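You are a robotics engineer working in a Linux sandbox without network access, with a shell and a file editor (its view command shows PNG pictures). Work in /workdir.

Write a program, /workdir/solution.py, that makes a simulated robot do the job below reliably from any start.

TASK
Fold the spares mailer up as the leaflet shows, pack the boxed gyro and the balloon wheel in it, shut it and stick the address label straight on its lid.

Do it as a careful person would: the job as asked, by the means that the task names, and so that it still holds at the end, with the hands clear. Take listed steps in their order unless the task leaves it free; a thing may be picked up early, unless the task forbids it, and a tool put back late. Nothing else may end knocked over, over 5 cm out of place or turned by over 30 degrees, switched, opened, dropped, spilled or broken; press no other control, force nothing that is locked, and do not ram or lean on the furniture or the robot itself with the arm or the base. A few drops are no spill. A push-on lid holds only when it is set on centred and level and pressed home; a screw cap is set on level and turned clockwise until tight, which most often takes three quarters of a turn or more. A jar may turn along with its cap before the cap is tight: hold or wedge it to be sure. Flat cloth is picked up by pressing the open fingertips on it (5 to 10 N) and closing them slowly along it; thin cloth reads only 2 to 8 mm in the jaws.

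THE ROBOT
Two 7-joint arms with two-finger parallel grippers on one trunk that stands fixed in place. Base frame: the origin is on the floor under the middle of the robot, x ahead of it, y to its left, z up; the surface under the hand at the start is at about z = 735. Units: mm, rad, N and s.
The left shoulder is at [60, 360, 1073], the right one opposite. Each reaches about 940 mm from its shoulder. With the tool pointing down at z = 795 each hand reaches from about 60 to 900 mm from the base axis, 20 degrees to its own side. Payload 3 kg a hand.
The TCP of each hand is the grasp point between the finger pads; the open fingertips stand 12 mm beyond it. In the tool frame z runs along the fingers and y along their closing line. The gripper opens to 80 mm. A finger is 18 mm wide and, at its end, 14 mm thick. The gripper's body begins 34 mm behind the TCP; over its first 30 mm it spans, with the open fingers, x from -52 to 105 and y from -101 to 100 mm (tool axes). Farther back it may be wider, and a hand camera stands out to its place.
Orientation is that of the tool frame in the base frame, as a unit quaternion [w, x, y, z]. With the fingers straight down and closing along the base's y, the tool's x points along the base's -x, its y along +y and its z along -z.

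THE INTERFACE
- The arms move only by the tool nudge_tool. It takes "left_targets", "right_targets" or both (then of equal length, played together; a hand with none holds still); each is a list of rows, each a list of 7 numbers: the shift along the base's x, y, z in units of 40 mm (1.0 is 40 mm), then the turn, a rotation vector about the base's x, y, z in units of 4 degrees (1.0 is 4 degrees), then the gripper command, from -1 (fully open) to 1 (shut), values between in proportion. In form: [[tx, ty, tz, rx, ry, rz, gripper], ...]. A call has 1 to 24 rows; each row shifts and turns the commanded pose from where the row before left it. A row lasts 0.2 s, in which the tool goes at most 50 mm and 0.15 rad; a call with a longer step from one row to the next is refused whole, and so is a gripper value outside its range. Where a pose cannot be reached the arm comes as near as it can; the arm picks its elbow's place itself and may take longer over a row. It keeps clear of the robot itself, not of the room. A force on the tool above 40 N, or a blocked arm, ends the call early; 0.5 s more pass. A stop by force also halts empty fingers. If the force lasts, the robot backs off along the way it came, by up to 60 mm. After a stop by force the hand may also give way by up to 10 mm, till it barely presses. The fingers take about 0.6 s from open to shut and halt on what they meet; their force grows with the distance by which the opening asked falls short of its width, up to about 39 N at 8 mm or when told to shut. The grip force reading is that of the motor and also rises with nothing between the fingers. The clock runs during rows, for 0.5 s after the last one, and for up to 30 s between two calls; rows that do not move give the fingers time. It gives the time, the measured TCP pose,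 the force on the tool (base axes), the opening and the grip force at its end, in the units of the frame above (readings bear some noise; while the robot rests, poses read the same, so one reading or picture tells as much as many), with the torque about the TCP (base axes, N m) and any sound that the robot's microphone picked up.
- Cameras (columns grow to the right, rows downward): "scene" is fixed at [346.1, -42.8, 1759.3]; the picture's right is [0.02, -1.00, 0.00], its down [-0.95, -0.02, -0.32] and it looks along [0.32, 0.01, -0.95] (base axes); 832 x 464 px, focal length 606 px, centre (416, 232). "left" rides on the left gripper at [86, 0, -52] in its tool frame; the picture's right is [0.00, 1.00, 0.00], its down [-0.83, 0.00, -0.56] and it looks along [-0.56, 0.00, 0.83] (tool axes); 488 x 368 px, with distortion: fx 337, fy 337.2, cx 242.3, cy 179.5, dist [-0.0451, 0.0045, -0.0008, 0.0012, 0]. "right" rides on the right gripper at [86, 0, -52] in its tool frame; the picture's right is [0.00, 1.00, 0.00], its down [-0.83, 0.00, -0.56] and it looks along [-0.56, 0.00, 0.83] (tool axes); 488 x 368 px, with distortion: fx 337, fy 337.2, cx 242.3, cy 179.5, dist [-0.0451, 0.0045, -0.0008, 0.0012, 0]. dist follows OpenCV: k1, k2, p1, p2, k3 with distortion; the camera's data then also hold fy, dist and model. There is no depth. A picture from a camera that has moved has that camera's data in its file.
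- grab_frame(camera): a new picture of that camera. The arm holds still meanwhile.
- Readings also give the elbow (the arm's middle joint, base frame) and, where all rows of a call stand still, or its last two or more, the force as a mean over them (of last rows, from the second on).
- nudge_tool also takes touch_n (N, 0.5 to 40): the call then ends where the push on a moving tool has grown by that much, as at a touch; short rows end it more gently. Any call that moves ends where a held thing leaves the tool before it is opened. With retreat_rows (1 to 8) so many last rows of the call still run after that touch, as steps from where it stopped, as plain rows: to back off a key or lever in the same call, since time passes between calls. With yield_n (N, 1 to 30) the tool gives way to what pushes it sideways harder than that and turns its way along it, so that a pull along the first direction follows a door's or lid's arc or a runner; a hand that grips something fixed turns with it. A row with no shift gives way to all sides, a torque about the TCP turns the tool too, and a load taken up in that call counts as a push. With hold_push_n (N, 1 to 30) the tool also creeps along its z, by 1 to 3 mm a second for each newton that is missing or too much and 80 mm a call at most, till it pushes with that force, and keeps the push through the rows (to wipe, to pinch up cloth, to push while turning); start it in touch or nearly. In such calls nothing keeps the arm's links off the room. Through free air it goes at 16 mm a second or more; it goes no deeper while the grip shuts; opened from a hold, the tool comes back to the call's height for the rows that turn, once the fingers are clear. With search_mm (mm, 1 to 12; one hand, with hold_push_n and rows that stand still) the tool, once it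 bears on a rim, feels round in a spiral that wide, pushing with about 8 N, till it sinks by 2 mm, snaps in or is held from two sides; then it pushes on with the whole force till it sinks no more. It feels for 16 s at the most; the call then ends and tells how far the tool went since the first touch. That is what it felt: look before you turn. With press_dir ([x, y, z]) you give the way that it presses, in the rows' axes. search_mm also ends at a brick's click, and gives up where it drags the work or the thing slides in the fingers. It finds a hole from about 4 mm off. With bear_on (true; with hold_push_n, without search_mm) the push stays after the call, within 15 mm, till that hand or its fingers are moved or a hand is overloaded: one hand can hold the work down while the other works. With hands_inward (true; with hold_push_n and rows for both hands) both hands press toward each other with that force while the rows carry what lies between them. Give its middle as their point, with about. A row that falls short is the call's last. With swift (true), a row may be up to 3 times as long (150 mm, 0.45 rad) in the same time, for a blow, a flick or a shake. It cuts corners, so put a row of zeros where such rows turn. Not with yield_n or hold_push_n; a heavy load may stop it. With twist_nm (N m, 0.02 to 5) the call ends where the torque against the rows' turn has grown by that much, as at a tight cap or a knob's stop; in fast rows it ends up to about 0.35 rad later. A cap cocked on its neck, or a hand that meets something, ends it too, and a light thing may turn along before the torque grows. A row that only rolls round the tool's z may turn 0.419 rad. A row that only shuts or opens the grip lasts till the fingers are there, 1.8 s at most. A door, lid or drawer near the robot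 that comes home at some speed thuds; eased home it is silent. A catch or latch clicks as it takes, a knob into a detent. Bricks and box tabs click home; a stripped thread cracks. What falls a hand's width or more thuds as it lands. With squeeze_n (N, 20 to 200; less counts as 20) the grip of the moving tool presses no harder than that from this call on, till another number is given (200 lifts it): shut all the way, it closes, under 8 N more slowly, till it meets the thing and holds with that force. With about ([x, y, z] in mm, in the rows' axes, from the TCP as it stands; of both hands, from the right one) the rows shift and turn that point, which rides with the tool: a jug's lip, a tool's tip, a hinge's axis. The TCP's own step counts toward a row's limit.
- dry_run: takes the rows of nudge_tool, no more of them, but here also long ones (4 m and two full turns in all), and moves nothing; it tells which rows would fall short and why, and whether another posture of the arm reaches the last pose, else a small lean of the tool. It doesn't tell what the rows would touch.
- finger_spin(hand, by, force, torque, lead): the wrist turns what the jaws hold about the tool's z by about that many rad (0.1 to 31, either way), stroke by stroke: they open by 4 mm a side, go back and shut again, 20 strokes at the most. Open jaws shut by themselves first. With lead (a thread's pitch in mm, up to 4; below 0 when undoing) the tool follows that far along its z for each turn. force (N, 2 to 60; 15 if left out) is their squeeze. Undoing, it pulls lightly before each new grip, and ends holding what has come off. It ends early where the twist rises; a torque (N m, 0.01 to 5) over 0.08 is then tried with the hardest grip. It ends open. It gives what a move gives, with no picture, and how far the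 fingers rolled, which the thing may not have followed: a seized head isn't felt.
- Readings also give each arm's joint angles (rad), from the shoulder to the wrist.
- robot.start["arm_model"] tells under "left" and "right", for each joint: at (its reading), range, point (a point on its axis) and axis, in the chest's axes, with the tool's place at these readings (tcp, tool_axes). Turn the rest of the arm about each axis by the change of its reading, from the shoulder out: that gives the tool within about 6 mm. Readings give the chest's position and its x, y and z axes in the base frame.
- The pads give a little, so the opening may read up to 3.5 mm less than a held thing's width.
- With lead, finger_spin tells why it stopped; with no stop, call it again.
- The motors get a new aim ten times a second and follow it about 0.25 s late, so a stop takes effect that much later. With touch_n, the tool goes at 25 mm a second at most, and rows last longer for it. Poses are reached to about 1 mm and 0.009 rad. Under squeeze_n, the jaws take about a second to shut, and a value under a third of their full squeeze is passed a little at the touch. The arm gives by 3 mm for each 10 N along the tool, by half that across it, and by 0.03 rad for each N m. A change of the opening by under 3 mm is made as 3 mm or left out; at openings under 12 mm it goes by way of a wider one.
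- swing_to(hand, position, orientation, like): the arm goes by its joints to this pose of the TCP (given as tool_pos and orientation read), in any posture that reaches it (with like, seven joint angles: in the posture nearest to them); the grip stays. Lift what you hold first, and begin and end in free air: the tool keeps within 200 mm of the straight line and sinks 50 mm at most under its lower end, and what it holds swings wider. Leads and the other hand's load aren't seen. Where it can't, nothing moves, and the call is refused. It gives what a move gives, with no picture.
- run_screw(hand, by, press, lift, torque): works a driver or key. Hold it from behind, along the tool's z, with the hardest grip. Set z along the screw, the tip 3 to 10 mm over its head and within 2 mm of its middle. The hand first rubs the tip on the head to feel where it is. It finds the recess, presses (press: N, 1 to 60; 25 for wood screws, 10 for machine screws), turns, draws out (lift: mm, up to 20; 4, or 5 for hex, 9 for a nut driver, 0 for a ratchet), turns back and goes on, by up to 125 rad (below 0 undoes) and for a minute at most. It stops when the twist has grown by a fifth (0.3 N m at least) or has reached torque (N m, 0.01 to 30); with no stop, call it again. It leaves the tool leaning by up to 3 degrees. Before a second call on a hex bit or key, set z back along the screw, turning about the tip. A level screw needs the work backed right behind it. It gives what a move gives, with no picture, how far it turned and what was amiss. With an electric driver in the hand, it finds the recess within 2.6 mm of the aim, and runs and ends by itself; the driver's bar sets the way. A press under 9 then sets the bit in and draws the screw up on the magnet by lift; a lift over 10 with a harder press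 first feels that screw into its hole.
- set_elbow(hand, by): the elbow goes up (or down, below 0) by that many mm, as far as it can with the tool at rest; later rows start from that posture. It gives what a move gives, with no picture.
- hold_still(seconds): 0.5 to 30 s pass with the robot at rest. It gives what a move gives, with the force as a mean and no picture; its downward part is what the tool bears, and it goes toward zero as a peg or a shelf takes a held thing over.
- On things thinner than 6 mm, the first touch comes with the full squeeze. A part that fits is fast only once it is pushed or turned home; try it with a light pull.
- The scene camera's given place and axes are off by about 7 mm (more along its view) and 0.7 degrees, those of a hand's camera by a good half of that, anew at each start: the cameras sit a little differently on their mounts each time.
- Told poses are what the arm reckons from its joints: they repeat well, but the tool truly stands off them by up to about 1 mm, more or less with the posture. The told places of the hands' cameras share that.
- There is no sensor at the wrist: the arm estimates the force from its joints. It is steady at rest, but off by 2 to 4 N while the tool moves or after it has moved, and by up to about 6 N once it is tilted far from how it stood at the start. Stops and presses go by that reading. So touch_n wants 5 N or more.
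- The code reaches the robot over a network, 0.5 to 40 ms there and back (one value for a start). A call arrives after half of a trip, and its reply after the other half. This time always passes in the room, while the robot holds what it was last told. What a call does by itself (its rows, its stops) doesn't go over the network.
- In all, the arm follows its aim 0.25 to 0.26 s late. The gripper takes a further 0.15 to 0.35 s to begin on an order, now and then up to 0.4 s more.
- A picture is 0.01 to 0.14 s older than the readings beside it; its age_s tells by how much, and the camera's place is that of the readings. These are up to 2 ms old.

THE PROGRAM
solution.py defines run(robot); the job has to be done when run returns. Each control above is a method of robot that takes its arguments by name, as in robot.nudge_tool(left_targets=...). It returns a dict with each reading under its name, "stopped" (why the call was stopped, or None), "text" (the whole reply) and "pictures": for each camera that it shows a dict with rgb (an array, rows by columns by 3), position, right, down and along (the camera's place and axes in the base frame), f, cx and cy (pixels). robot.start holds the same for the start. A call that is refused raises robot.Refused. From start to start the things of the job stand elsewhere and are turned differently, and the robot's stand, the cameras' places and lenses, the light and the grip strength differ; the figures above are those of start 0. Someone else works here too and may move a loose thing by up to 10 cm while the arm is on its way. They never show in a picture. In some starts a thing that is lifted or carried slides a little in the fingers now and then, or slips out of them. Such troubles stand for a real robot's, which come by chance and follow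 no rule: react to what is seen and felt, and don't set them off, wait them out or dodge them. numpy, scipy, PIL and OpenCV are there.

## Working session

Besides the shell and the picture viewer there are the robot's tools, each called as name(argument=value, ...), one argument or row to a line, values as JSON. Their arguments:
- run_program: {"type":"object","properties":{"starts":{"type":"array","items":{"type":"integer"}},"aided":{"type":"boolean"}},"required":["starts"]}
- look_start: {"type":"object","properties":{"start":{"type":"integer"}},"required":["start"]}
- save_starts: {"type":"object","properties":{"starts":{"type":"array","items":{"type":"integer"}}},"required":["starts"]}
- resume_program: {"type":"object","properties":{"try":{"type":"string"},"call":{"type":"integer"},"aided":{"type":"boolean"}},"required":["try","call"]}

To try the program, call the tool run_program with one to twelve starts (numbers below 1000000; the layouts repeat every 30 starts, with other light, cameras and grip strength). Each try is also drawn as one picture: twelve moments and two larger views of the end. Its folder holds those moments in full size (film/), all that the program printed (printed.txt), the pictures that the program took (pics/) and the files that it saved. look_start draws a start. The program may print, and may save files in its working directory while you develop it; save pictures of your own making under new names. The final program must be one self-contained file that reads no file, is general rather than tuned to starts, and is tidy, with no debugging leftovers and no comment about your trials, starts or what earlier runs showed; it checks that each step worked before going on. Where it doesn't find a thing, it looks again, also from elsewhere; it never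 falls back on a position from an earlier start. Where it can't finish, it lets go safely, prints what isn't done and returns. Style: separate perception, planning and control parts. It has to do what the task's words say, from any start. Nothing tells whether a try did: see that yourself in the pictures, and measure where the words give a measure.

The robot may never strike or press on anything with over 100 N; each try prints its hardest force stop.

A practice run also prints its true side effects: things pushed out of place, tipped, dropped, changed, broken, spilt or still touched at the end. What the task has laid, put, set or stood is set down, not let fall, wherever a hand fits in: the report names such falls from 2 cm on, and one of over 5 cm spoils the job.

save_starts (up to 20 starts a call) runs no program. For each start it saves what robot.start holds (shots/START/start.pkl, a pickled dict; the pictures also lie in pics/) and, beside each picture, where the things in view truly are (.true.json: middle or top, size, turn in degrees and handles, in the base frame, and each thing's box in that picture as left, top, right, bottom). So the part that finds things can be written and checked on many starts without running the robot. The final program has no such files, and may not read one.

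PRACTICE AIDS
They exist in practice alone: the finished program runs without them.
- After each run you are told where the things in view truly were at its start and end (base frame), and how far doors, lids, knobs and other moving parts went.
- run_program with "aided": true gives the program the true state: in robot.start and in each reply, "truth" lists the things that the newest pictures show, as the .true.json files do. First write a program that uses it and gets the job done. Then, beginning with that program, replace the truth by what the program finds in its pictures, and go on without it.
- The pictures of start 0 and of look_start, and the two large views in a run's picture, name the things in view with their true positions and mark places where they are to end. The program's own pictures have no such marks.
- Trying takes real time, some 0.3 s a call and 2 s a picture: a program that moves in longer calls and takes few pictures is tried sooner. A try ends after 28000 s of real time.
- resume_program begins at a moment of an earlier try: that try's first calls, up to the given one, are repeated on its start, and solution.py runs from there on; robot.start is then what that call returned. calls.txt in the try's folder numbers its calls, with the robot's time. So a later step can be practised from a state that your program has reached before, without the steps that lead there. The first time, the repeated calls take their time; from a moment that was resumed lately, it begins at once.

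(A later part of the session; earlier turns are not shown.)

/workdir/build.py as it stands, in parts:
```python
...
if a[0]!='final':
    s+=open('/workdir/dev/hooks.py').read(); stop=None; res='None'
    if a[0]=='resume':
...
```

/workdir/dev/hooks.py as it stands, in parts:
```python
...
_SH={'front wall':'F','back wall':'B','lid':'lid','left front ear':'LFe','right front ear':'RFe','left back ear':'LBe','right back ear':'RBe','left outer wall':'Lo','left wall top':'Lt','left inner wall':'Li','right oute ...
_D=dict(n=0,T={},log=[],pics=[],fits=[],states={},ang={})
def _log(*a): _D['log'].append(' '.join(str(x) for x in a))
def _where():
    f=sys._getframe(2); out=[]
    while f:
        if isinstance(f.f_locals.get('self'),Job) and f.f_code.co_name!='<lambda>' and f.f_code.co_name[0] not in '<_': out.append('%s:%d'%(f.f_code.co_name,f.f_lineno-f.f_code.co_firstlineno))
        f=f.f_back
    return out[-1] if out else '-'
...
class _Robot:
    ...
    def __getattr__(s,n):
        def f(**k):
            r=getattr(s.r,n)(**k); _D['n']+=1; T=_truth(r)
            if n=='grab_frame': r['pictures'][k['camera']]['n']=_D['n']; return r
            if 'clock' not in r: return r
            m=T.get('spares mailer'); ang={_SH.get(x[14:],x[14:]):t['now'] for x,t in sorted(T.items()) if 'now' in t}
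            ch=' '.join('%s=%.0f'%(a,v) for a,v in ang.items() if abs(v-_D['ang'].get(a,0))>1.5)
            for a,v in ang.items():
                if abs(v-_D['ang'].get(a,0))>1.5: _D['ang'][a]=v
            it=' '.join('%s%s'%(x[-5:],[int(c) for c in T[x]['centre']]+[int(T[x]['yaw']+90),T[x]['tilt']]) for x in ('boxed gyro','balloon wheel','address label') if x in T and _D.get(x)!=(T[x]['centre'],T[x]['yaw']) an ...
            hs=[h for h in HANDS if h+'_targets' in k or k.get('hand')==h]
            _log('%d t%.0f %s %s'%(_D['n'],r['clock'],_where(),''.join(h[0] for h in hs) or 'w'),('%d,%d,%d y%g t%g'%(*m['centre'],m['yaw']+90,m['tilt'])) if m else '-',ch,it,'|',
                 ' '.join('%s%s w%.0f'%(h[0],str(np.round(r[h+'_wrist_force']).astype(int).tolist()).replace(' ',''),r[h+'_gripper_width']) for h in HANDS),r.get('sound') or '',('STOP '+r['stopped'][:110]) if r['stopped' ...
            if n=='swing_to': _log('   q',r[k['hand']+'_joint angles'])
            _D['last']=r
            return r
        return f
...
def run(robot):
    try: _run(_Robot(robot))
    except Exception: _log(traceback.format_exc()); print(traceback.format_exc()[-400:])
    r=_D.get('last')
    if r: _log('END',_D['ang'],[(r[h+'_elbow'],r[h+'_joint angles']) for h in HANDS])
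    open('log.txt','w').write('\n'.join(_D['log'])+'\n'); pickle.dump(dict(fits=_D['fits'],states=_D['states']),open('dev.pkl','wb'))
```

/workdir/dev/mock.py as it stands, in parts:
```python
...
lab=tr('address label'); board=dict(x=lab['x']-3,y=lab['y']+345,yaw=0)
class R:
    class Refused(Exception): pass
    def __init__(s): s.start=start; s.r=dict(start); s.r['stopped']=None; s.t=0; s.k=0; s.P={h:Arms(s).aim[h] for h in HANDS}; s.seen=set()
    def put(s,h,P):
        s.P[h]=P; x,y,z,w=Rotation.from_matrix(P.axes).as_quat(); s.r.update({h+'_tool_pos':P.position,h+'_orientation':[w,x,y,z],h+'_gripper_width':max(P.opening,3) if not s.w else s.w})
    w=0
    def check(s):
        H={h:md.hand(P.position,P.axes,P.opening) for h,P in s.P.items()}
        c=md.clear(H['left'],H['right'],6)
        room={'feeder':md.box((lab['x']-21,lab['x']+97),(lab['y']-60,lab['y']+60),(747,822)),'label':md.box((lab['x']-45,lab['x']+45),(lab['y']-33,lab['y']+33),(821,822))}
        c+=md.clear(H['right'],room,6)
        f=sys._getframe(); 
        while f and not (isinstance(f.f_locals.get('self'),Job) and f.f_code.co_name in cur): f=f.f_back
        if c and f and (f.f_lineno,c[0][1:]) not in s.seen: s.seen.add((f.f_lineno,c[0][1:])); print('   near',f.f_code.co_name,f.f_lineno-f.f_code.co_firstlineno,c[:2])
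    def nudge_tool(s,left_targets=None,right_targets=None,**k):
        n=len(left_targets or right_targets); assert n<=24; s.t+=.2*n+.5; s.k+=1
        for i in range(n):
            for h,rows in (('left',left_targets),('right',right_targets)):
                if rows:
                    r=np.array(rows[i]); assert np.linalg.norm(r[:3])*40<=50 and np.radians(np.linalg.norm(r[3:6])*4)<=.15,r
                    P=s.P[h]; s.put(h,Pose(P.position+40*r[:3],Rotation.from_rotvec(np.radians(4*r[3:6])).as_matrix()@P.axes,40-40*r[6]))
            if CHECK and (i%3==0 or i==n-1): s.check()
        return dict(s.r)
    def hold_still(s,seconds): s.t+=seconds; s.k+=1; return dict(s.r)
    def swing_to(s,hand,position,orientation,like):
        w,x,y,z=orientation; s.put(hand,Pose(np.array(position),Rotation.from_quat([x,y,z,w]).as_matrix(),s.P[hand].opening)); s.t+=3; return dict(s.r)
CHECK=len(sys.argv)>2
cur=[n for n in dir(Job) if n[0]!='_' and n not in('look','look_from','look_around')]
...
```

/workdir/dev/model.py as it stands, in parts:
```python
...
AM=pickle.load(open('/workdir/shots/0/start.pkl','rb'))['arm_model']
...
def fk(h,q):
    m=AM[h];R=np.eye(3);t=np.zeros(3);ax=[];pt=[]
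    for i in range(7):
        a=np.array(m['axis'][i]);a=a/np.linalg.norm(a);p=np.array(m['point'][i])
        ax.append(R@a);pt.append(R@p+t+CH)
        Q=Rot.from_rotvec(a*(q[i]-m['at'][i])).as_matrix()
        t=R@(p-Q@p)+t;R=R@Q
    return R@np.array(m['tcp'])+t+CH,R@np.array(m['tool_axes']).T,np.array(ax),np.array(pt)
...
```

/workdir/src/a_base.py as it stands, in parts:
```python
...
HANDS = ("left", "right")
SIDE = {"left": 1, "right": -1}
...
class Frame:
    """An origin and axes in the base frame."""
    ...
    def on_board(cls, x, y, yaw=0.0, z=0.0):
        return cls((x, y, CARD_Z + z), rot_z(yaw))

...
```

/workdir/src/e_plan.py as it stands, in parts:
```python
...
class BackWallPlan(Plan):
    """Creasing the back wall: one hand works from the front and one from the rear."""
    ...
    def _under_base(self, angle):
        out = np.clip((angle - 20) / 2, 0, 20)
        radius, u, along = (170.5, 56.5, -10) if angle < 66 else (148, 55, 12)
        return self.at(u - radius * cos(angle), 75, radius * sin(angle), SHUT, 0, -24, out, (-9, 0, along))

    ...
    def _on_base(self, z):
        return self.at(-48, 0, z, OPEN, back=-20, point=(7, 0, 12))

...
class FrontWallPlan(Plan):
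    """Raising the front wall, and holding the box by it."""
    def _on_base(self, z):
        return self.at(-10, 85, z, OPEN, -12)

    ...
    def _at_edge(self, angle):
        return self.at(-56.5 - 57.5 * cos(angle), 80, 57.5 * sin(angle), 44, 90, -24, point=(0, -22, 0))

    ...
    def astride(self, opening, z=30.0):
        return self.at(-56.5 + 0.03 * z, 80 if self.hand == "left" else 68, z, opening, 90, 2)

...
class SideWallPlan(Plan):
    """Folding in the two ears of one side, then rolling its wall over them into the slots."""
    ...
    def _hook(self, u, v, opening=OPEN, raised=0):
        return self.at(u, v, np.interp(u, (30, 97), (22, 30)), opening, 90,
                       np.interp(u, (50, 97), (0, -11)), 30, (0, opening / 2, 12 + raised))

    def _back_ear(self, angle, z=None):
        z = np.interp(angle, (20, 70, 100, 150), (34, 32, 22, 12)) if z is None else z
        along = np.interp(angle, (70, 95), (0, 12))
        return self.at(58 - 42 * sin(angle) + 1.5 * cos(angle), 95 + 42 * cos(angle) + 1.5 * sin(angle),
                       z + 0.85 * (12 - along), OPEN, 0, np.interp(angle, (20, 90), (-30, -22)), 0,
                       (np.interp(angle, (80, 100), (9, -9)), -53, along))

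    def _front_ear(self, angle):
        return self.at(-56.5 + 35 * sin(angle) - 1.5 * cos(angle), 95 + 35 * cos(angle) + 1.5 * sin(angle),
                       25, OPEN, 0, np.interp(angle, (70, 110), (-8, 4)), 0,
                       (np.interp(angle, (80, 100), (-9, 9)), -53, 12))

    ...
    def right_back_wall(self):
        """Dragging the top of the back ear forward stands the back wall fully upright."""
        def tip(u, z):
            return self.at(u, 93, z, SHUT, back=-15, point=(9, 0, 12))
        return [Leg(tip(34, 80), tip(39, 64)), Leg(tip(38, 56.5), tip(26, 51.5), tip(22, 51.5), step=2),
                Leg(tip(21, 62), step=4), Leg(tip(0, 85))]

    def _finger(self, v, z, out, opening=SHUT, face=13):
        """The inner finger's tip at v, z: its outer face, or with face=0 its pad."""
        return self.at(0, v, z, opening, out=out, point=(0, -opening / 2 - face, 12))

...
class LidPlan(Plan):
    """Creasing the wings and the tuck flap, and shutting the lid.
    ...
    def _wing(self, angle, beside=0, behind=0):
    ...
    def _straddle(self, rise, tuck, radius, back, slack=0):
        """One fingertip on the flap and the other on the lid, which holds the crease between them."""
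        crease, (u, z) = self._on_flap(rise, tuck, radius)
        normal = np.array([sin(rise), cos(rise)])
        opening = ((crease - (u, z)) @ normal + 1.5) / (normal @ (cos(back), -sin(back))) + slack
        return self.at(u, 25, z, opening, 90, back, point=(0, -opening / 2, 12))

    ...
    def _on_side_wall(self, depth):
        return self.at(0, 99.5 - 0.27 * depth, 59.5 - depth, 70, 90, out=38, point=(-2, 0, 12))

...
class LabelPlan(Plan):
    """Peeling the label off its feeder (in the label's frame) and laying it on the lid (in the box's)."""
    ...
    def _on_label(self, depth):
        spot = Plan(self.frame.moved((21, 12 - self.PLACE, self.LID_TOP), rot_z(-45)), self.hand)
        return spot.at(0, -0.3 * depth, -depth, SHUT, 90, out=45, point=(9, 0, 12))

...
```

View /workdir/runs/060_start3/film.png

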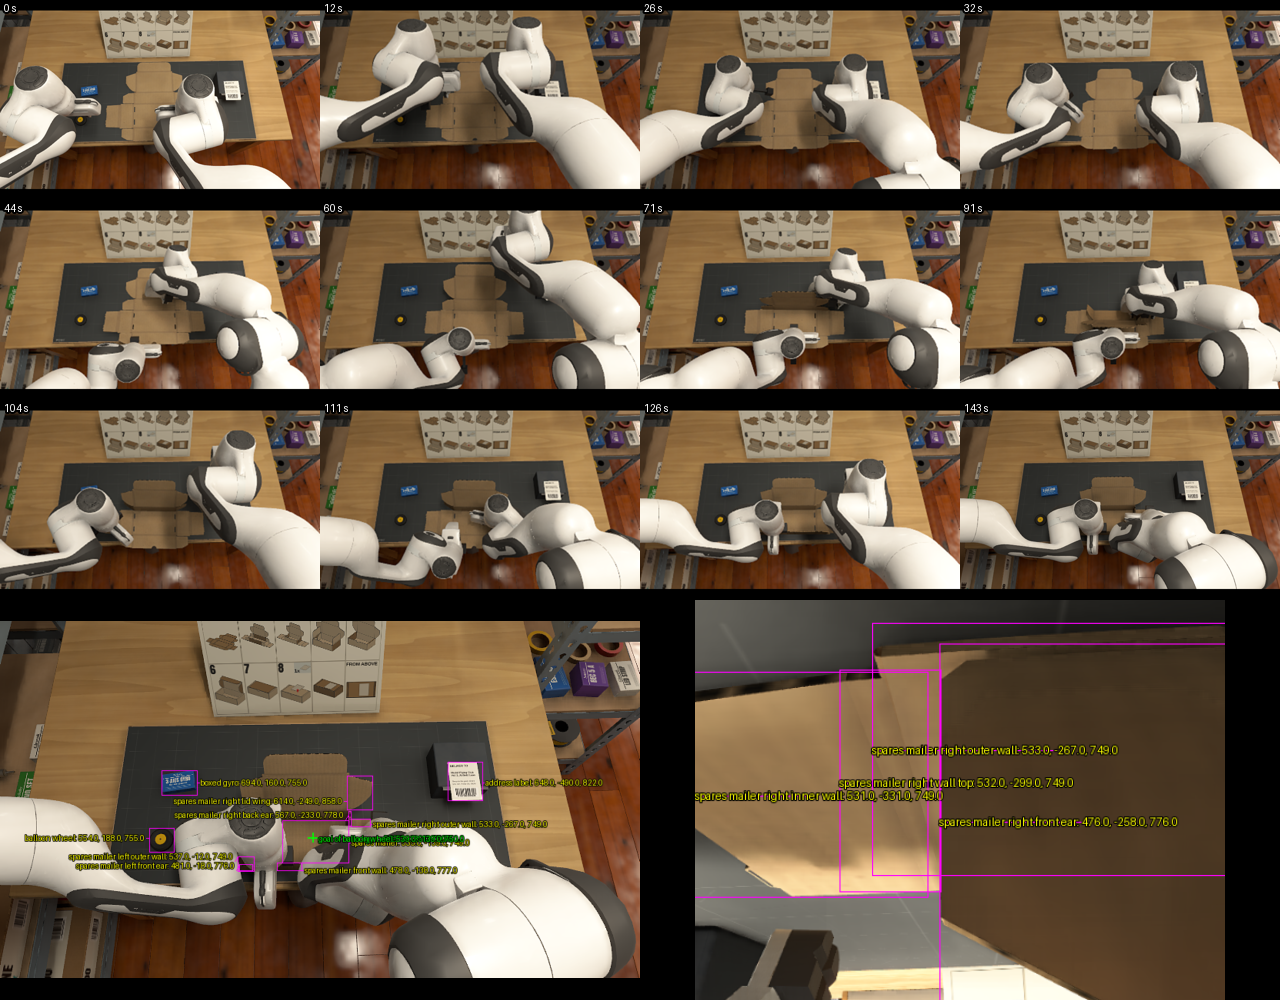

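```bash
cd /workdir; python3 - <<'E'
s=open('dev/hooks.py').read()
s=s.replace("            _D['last']=r\n","            _D['last']=r; _D['calls'].append(dict(n=_D['n'],name=n,args=k,where=_where(),stopped=r['stopped'],**{x:r[x] for x in r if x.startswith(('left_','right_'))}))\n")
s=s.replace("states={},ang={})","states={},ang={},calls=[])").replace("states=_D['states'])","states=_D['states'],calls=_D['calls'])")
s=s.replace("'%s%s w%.0f'%(h[0],str(np.round(r[h+'_wrist_force']).astype(int).tolist()).replace(' ',''),r[h+'_gripper_width']) for h in HANDS)","'%s%s w%.0f'%(h[0],str(np.round(r[h+'_wrist_force']).astype(int).tolist()).replace(' ',''),r[h+'_gripper_width'])+(' q6=%.2f'%r[h+'_joint angles'][5] if r[h+'_joint angles'][5]<0.3 else '') for h in HANDS)")
open('dev/hooks.py','w').write(s)
s=open('dev/mock.py').read()
s=s.replace("s.seen=set()\n","s.seen=set(); s.q={h:np.array(start[h+'_joint angles'],float) for h in HANDS}\n")
s=s.replace("            if CHECK and","                    s.q[h]=follow(h,s.q[h],s.P[h])\n            if CHECK and")
s=s.replace("        return dict(s.r)\n    def hold","        if QQ: print(s.k,where(),*[(h[0],np.round(s.q[h],2).tolist()) for h,t in (('left',left_targets),('right',right_targets)) if t])\n        return dict(s.r)\n    def hold")
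s=s.replace("class R:\n",'''def where():
    f=sys._getframe()
    while f and not (isinstance(f.f_locals.get('self'),Job) and f.f_code.co_name in cur): f=f.f_back
    return '%s:%d'%(f.f_code.co_name,f.f_lineno-f.f_code.co_firstlineno)
def follow(h,q,P):
    lo,hi=np.array(md.AM[h]['range']).T
    for k in range(8):
        p,Q,ax,pt=md.fk(h,q); e=np.r_[(P.position-p)/1000,Rotation.from_matrix(P.axes@Q.T).as_rotvec()]
        if np.abs(e).max()<1e-4: break
        J=np.r_[np.cross(ax,p-pt).T/1000,ax.T]; q=np.clip(q+J.T@np.linalg.solve(J@J.T+1e-5*np.eye(6),e),lo,hi)
    return q
QQ='q' in sys.argv
class R:
''').replace("CHECK=len(sys.argv)>2","CHECK='c' in sys.argv")
open('dev/mock.py','w').write(s)
E
cd dev; python3 mock.py 0 q | grep "'r'" | sed -n 1,42p | cut -c1-150; for s in 19 3 22; do python3 mock.py $s q | grep -E "raise_front_wall:5|fold_ears:3 .'r" | head -5; done
```

```text
1 survey:4 ('l', [0.13, 0.06, 0.17, 1.78, 0.07, 1.55, 0.3]) ('r', [0.25, 0.06, 0.05, 1.78, 0.07, 1.55, 0.29])
3 survey:12 ('l', [0.11, 0.43, 0.27, 1.61, -0.38, 1.23, -1.05]) ('r', [0.2, 0.41, 0.15, 1.64, -0.33, 1.21, -1.1])
5 survey:12 ('l', [0.08, 0.25, 0.24, 2.14, -0.08, 0.76, -0.32]) ('r', [0.19, 0.23, 0.11, 2.16, -0.04, 0.75, -0.38])
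7 survey:12 ('l', [0.18, 0.34, 0.2, 1.71, 0.03, 1.34, 0.37]) ('r', [0.28, 0.32, 0.07, 1.73, 0.07, 1.34, 0.33])
9 place_blank:12 ('l', [0.35, 0.69, -0.08, 1.77, 0.08, 0.68, 1.8]) ('r', [0.42, 0.69, -0.17, 1.78, 0.17, 0.68, 1.72])
10 place_blank:14 ('l', [0.35, 0.79, -0.07, 1.74, 0.09, 0.62, 1.8]) ('r', [0.41, 0.79, -0.15, 1.75, 0.19, 0.62, 1.71])
11 place_blank:14 ('l', [0.35, 0.8, -0.07, 1.74, 0.09, 0.61, 1.79]) ('r', [0.41, 0.8, -0.15, 1.75, 0.19, 0.61, 1.71])
12 place_blank:14 ('l', [0.37, 0.71, -0.07, 1.91, 0.09, 0.52, 1.81]) ('r', [0.43, 0.71, -0.15, 1.92, 0.2, 0.52, 1.72])
13 place_blank:14 ('l', [0.38, 0.47, -0.09, 1.93, 0.06, 0.74, 1.82]) ('r', [0.47, 0.47, -0.2, 1.95, 0.14, 0.73, 1.76])
14 place_blank:15 ('l', [0.06, 0.25, 0.26, 2.14, -0.09, 0.76, -0.32]) ('r', [0.17, 0.23, 0.13, 2.16, -0.04, 0.75, -0.37])
16 raise_back_wall:3 ('l', [0.57, 0.51, -0.02, 2.3, -1.75, 0.21, 2.08]) ('r', [-0.0, 1.18, 0.63, 1.1, -0.27, 1.34, -2.69])
17 raise_back_wall:3 ('l', [0.31, 0.62, 0.23, 2.25, -1.87, 0.34, 2.08]) ('r', [0.01, 1.21, 0.62, 1.08, -0.28, 1.33, -2.69])
18 raise_back_wall:4 ('r', [0.01, 1.24, 0.61, 1.06, -0.28, 1.32, -2.7])
24 raise_back_wall:8 ('l', [-0.43, 0.51, 1.08, 2.1, -0.7, 0.84, 1.06]) ('r', [-0.06, 0.85, 0.52, 1.16, -0.4, 1.23, -2.44])
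28 crease_back_wall:4 ('l', [0.13, 0.73, 0.49, 2.02, -1.36, 0.49, 1.71]) ('r', [-0.08, 1.15, 0.5, 1.11, -0.35, 0.94, -2.44])
30 crease_back_wall:6 ('r', [-0.24, 0.99, 0.65, 1.48, -0.28, 1.21, -2.75])
31 crease_back_wall:6 ('r', [-0.16, 0.93, 0.62, 1.57, -0.33, 1.2, -2.61])
32 crease_back_wall:6 ('r', [-0.17, 0.94, 0.61, 1.62, -0.34, 1.15, -2.6])
33 crease_back_wall:9 ('r', [-0.16, 0.94, 0.61, 1.62, -0.35, 1.14, -2.6])
35 crease_back_wall:9 ('r', [-0.16, 0.95, 0.61, 1.62, -0.35, 1.13, -2.6])
38 crease_back_wall:12 ('r', [-0.24, 0.98, 0.66, 1.5, -0.28, 1.2, -2.75])
39 crease_back_wall:12 ('r', [-0.16, 1.05, 0.62, 1.23, -0.35, 1.13, -2.76])
40 crease_back_wall:12 ('r', [-0.2, 0.28, 0.45, 1.92, -0.15, 0.97, -1.25])
43 raise_front_wall:4 ('l', [-0.28, 0.63, 0.79, 2.33, -1.75, 0.57, 0.41]) ('r', [0.21, 0.65, 0.25, 2.05, -0.32, 0.48, 0.91])
44 raise_front_wall:5 ('r', [0.23, 0.68, 0.23, 2.04, -0.34, 0.45, 0.92])
49 raise_front_wall:9 ('r', [-0.21, 0.18, 0.52, 2.27, -0.13, 0.72, -0.29])
52 fold_ears:1 ('r', [-0.21, 0.18, 0.52, 2.27, -0.13, 0.72, -0.29])
54 fold_ears:1 ('r', [-0.32, 0.21, 0.6, 2.17, -0.17, 0.8, -1.19])
56 fold_ears:3 ('r', [-0.39, 0.82, 0.69, 2.12, 0.18, 0.08, -1.63])
57 fold_ears:3 ('r', [-0.45, 0.74, 0.74, 2.22, 0.19, 0.26, -1.63])
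58 fold_ears:3 ('r', [0.48, 0.7, 0.02, 1.96, 1.6, -0.25, -1.17])
59 fold_ears:3 ('r', [0.26, 0.77, 0.38, 1.87, 1.93, -0.47, -1.56])
60 fold_ears:3 ('r', [0.24, 0.91, 0.46, 1.65, 1.98, -0.58, -1.68])
62 fold_ears:5 ('r', [0.27, 0.74, 0.31, 1.94, 1.88, -0.39, -1.51])
63 fold_ears:5 ('r', [0.19, 0.65, 0.32, 1.99, 1.89, -0.38, -1.57])
64 fold_ears:5 ('r', [-0.16, 0.71, 0.64, 1.82, 2.42, -0.58, -2.26])
65 fold_ears:5 ('r', [0.08, 0.69, 0.46, 1.96, 2.41, -0.53, -2.07])
66 fold_ears:5 ('r', [0.27, 0.98, 0.29, 1.32, 2.86, -0.58, -2.54])
68 fold_ears:7 ('r', [0.24, 0.75, 0.16, 1.7, 2.86, -0.58, -2.56])
69 fold_ears:7 ('r', [0.45, 0.92, 0.08, 1.26, 2.86, -0.58, -2.48])
70 fold_ears:7 ('r', [0.47, 0.89, 0.06, 1.36, 2.86, -0.58, -2.44])
71 fold_ears:7 ('r', [0.47, 0.87, 0.06, 1.36, 2.86, -0.58, -2.44])
44 raise_front_wall:5 ('r', [0.41, 0.7, 0.25, 2.01, -0.35, 0.47, 1.13])
56 fold_ears:3 ('r', [-0.16, 0.79, 0.66, 2.19, 0.18, -0.07, -1.44])
57 fold_ears:3 ('r', [-0.26, 0.74, 0.75, 2.29, 0.18, 0.09, -1.45])
58 fold_ears:3 ('r', [0.45, 0.74, 0.3, 1.94, 1.61, -0.5, -1.1])
59 fold_ears:3 ('r', [0.46, 0.81, 0.41, 1.83, 1.93, -0.58, -1.37])
44 raise_front_wall:5 ('r', [-0.17, 0.54, 0.34, 2.39, -0.63, 0.29, 0.95])
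56 fold_ears:3 ('r', [-0.7, 0.66, 0.77, 2.35, 0.65, 0.15, -2.24])
57 fold_ears:3 ('r', [-0.66, 0.53, 0.69, 2.44, 0.59, 0.35, -2.17])
58 fold_ears:3 ('r', [-0.56, 0.73, 0.8, 2.39, 0.92, -0.58, -1.01])
59 fold_ears:3 ('r', [-0.37, 0.67, 0.74, 2.45, 1.13, -0.55, -1.0])
43 raise_front_wall:5 ('r', [0.1, 0.62, 0.35, 2.21, -0.55, 0.39, 1.12])
55 fold_ears:3 ('r', [-0.46, 0.76, 0.77, 2.31, 0.29, -0.03, -1.73])
56 fold_ears:3 ('r', [-0.52, 0.68, 0.81, 2.41, 0.3, 0.15, -1.72])
57 fold_ears:3 ('r', [-0.03, 0.71, 0.59, 2.22, 1.17, -0.58, -0.91])
58 fold_ears:3 ('r', [0.13, 0.7, 0.56, 2.18, 1.51, -0.54, -1.09])
```

```bash
cd /workdir/dev; cat > kin.py <<'E'
import sys,glob,pickle
sys.path.insert(0,'/workdir/dev')
import model as md
exec(compile(''.join(open(f).read() for f in sorted(glob.glob('/workdir/src/*.py'))),'src','exec'))
np.set_printoptions(precision=2,suppress=True,linewidth=220)
def swivel(h,q):
    _,_,ax,pt=md.fk(h,q); S=pt[1];E=pt[3];W=pt[5]; d=(W-S)/np.linalg.norm(W-S)
    up=np.array([0,0,1.]);up-=d*(up@d);up/=np.linalg.norm(up); o=np.cross(up,d)*SIDE[h]
    return math.degrees(math.atan2((E-S)@o,(E-S)@up)),E
def ik_sw(h,P,sw,q=None):
    q=np.array([0.2,0.6,0.2,2.1,-0.3*np.sign(sw+.1),0.7,0] if q is None else q,float)
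    for k in range(60):
        p,Q,ax,pt=md.fk(h,q); s0=swivel(h,q)[0]
        e=np.r_[(P.position-p)/300,Rotation.from_matrix(P.axes@Q.T).as_rotvec(),math.radians(sw-s0)]
        if np.abs(e).max()<1e-3: break
        J=np.r_[np.cross(ax,p-pt).T/300,ax.T,[[math.radians(swivel(h,q+np.eye(7)[i]*1e-4)[0]-s0)/1e-4 for i in range(7)]]]
        d=J.T@np.linalg.solve(J@J.T+1e-4*np.eye(7),e); q=q+d*min(1,0.3/np.abs(d).max())
    return q,np.abs(e).max()
E
cat > t10.py <<'E'
from kin import *
h='right'
def poses(F):
    S=SideWallPlan(F,h);B=BackWallPlan(F,h);W=FrontWallPlan(F,h);L=LidPlan(F,h)
    return {'under0':B._under_base(0),'under60':B._under_base(60),'onbase':B._on_base(0),'edge':W._at_edge(0),'astride':W.astride(0),
     'hook97':S._hook(97,138),'hook20':S._hook(20,134),'be8':S._back_ear(8),'be90':S._back_ear(90),'be158':S._back_ear(158),'fe0':S._front_ear(0),'fe158':S._front_ear(158),
     'nudge':S.right_back_wall()[1].poses[0],'w227':S._finger(227,0,0),'w200':S._finger(200,36,25),'w97':S._finger(97,103,25,80),'w50':S._finger(50,59,25,55,0),
     'wing0':L._wing(0),'wing160':L._wing(160),'side':L._on_side_wall(0),'v29':L._straddle(29,116,33,-22),'hold':LabelPlan(F,h)._on_label(0)}
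R={}
for c in ((531,-144),(531,-20),(531,144)):
    for n,P in poses(Frame.on_board(*c)).items():
        R.setdefault(n,[]).append(' '.join('%5.2f/%4.1f'%(q[5],q[4]) if e<.01 else '    --    ' for q,e in (ik_sw(h,P,sw) for sw in (-25,0,25,45,65))))
for n,r in R.items(): print('%-8s'%n,' | '.join(r))
E
python3 t10.py
```

```text
under0    0.20/ 2.7  0.25/-2.6  0.55/-2.3  0.80/-2.3  1.05/-2.3 |  0.02/ 2.3  0.25/-2.0  0.61/-2.0  0.89/-2.1  1.15/-2.2 |  0.02/ 0.4  0.32/-1.3  0.67/-1.6  0.95/-1.8  1.22/-2.0
under60   0.49/ 1.8  0.10/ 1.9  0.06/-1.9  0.37/-1.8  0.67/-1.9 |  0.33/ 1.8 -0.04/ 1.9  0.20/-1.8  0.50/-1.9  0.79/-1.9 |  0.21/ 1.5     --      0.35/-1.6  0.63/-1.7  0.91/-1.9
onbase    0.13/ 1.8  0.12/-1.8  0.49/-1.8  0.78/-1.9  1.06/-2.0 |  0.12/ 1.1  0.20/-1.2  0.56/-1.6  0.85/-1.8  1.13/-1.9 |  0.31/ 0.4  0.40/-0.7  0.68/-1.3  0.93/-1.5  1.18/-1.8
edge      0.17/ 2.5  0.18/-2.5  0.51/-2.2  0.77/-2.2  1.03/-2.3 |  0.04/ 2.0  0.22/-1.9  0.58/-1.9  0.87/-2.0  1.14/-2.1 |  0.05/ 0.4  0.32/-1.3  0.66/-1.6  0.94/-1.8  1.21/-1.9
astride   0.55/ 1.0  0.31/ 0.0  0.53/-1.0  0.81/-1.3  1.11/-1.5 |  0.60/ 0.9  0.39/ 0.0  0.57/-0.8  0.84/-1.2  1.12/-1.4 |  0.72/ 0.7  0.57/ 0.0  0.70/-0.7  0.91/-1.1  1.16/-1.3
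hook97    0.86/ 1.6  0.50/ 1.3  0.16/ 0.7  0.22/-0.9  0.51/-1.3 |  0.76/ 1.7  0.40/ 1.5     --      0.19/-1.2  0.47/-1.5 |  0.61/ 1.7  0.28/ 1.4 -0.06/-0.2  0.23/-1.4  0.50/-1.6
hook20    0.95/ 1.4  0.59/ 1.1  0.29/ 0.4  0.37/-0.7  0.65/-1.2 |  0.87/ 1.6  0.51/ 1.3  0.16/ 0.6  0.26/-0.9  0.55/-1.3 |  0.76/ 1.6  0.41/ 1.3  0.08/ 0.5  0.24/-1.1  0.52/-1.4
be8       0.24/ 2.2 -0.02/-2.8  0.31/-2.1  0.57/-2.1  0.83/-2.2 |  0.10/ 2.0  0.09/-2.0  0.44/-2.0  0.71/-2.0  0.97/-2.1 |  0.00/ 1.0  0.23/-1.4  0.57/-1.7  0.84/-1.9  1.10/-2.0
be90      0.23/ 1.9 -0.01/-2.0  0.35/-1.9  0.64/-1.9  0.92/-2.0 |  0.14/ 1.6  0.09/-1.6  0.46/-1.8  0.75/-1.9  1.03/-2.0 |  0.15/ 0.8  0.24/-1.0  0.58/-1.5  0.85/-1.7  1.12/-1.9
be158     0.20/ 1.9  0.02/-1.9  0.38/-1.9  0.67/-1.9  0.94/-2.0 |  0.13/ 1.5  0.12/-1.5  0.48/-1.7  0.76/-1.8  1.03/-2.0 |  0.18/ 0.6  0.28/-0.9  0.59/-1.4  0.86/-1.7  1.11/-1.9
fe0       0.36/ 1.5 -0.01/-0.7  0.38/-1.5  0.70/-1.6  1.01/-1.8 |  0.34/ 1.3  0.06/-0.7  0.44/-1.4  0.75/-1.6  1.05/-1.7 |  0.38/ 1.0  0.22/-0.4  0.53/-1.2  0.82/-1.4  1.11/-1.6
fe158     0.58/ 0.9  0.36/ 0.0  0.56/-0.9  0.84/-1.2  1.13/-1.4 |  0.63/ 0.9  0.42/ 0.1  0.59/-0.8  0.85/-1.2  1.13/-1.4 |  0.74/ 0.8  0.58/ 0.1  0.69/-0.6  0.90/-1.0  1.15/-1.3
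nudge     0.32/ 1.2  0.09/-0.5  0.44/-1.3  0.73/-1.6  1.03/-1.7 |  0.33/ 0.9  0.21/-0.5  0.52/-1.2  0.80/-1.5  1.09/-1.7 |  0.45/ 0.6  0.42/-0.4  0.66/-1.1  0.91/-1.4  1.16/-1.6
w227      0.49/ 1.0  0.24/-0.0  0.49/-1.0  0.78/-1.4  1.07/-1.6 |  0.50/ 1.0  0.26/-0.0  0.50/-1.0  0.78/-1.3  1.08/-1.5 |  0.56/ 0.9  0.36/-0.0  0.56/-0.9  0.82/-1.2  1.09/-1.5
w200      0.92/ 1.3  0.59/ 0.9  0.39/-0.0  0.53/-0.8  0.80/-1.2 |  0.86/ 1.4  0.50/ 1.0  0.25/ 0.1  0.42/-0.9  0.70/-1.3 |  0.77/ 1.5  0.42/ 1.1  0.16/-0.0  0.37/-1.0  0.64/-1.4
w97       0.94/ 1.2  0.60/ 0.8  0.41/ 0.0  0.54/-0.7  0.80/-1.1 |  0.86/ 1.3  0.51/ 1.0  0.29/-0.0  0.45/-0.8  0.73/-1.2 |  0.77/ 1.4  0.44/ 0.9  0.25/-0.1  0.43/-0.9  0.70/-1.3
w50       0.86/ 1.4  0.51/ 1.0  0.27/ 0.0  0.43/-0.9  0.71/-1.3 |  0.79/ 1.4  0.44/ 1.1  0.19/-0.0  0.39/-1.0  0.67/-1.3 |  0.71/ 1.4  0.40/ 0.9  0.22/-0.2  0.41/-1.0  0.67/-1.3
wing0     1.41/ 1.3  1.10/ 1.0  0.86/ 0.5  0.77/ 0.1  0.83/-0.4 |  1.30/ 1.4  0.98/ 1.1  0.70/ 0.7  0.59/ 0.1  0.65/-0.5 |  1.14/ 1.6  0.84/ 1.2  0.56/ 0.7  0.43/ 0.1  0.51/-0.6
wing160   1.59/ 1.6  1.25/ 1.3  0.92/ 1.0  0.71/ 0.6  0.62/ 0.0 |  1.47/ 1.8  1.13/ 1.5  0.79/ 1.2  0.54/ 0.8  0.39/ 0.1 |  1.28/ 2.0  0.97/ 1.7  0.64/ 1.4  0.40/ 1.0  0.20/ 0.3
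side      1.10/ 1.4  0.74/ 1.2  0.42/ 0.6  0.37/-0.3  0.58/-1.0 |  1.00/ 1.6  0.63/ 1.3  0.29/ 0.8  0.20/-0.4  0.46/-1.1 |  0.86/ 1.7  0.52/ 1.4  0.19/ 0.9  0.14/-0.7  0.41/-1.3
v29       0.16/ 1.4  0.10/-1.3  0.49/-1.6  0.79/-1.7  1.09/-1.9 |  0.17/ 0.8  0.24/-1.0  0.60/-1.4  0.89/-1.6  1.18/-1.8 |  0.36/ 0.3  0.45/-0.7  0.74/-1.2  0.99/-1.5  1.25/-1.7
hold      0.69/ 2.3 -0.74/-0.7  0.15/-3.5  0.19/-2.7  0.39/-2.4 |  0.49/ 2.4 -0.65/-0.4  0.17/-2.9  0.33/-2.5  0.53/-2.4 |  0.21/ 2.3 -0.44/ 0.0  0.22/-2.3  0.43/-2.3  0.64/-2.3
```

```bash
cd /workdir; ls; wc -l src/*.py
```

```text
__pycache__
build.py
dev
mk.sh
pics
runs
shots
solution.py
src
start0
tmp
tools_mont.py
  196 src/a_base.py
  227 src/b_percep.py
  140 src/d_control.py
  500 src/e_plan.py
  300 src/f_job.py
 1363 total
```

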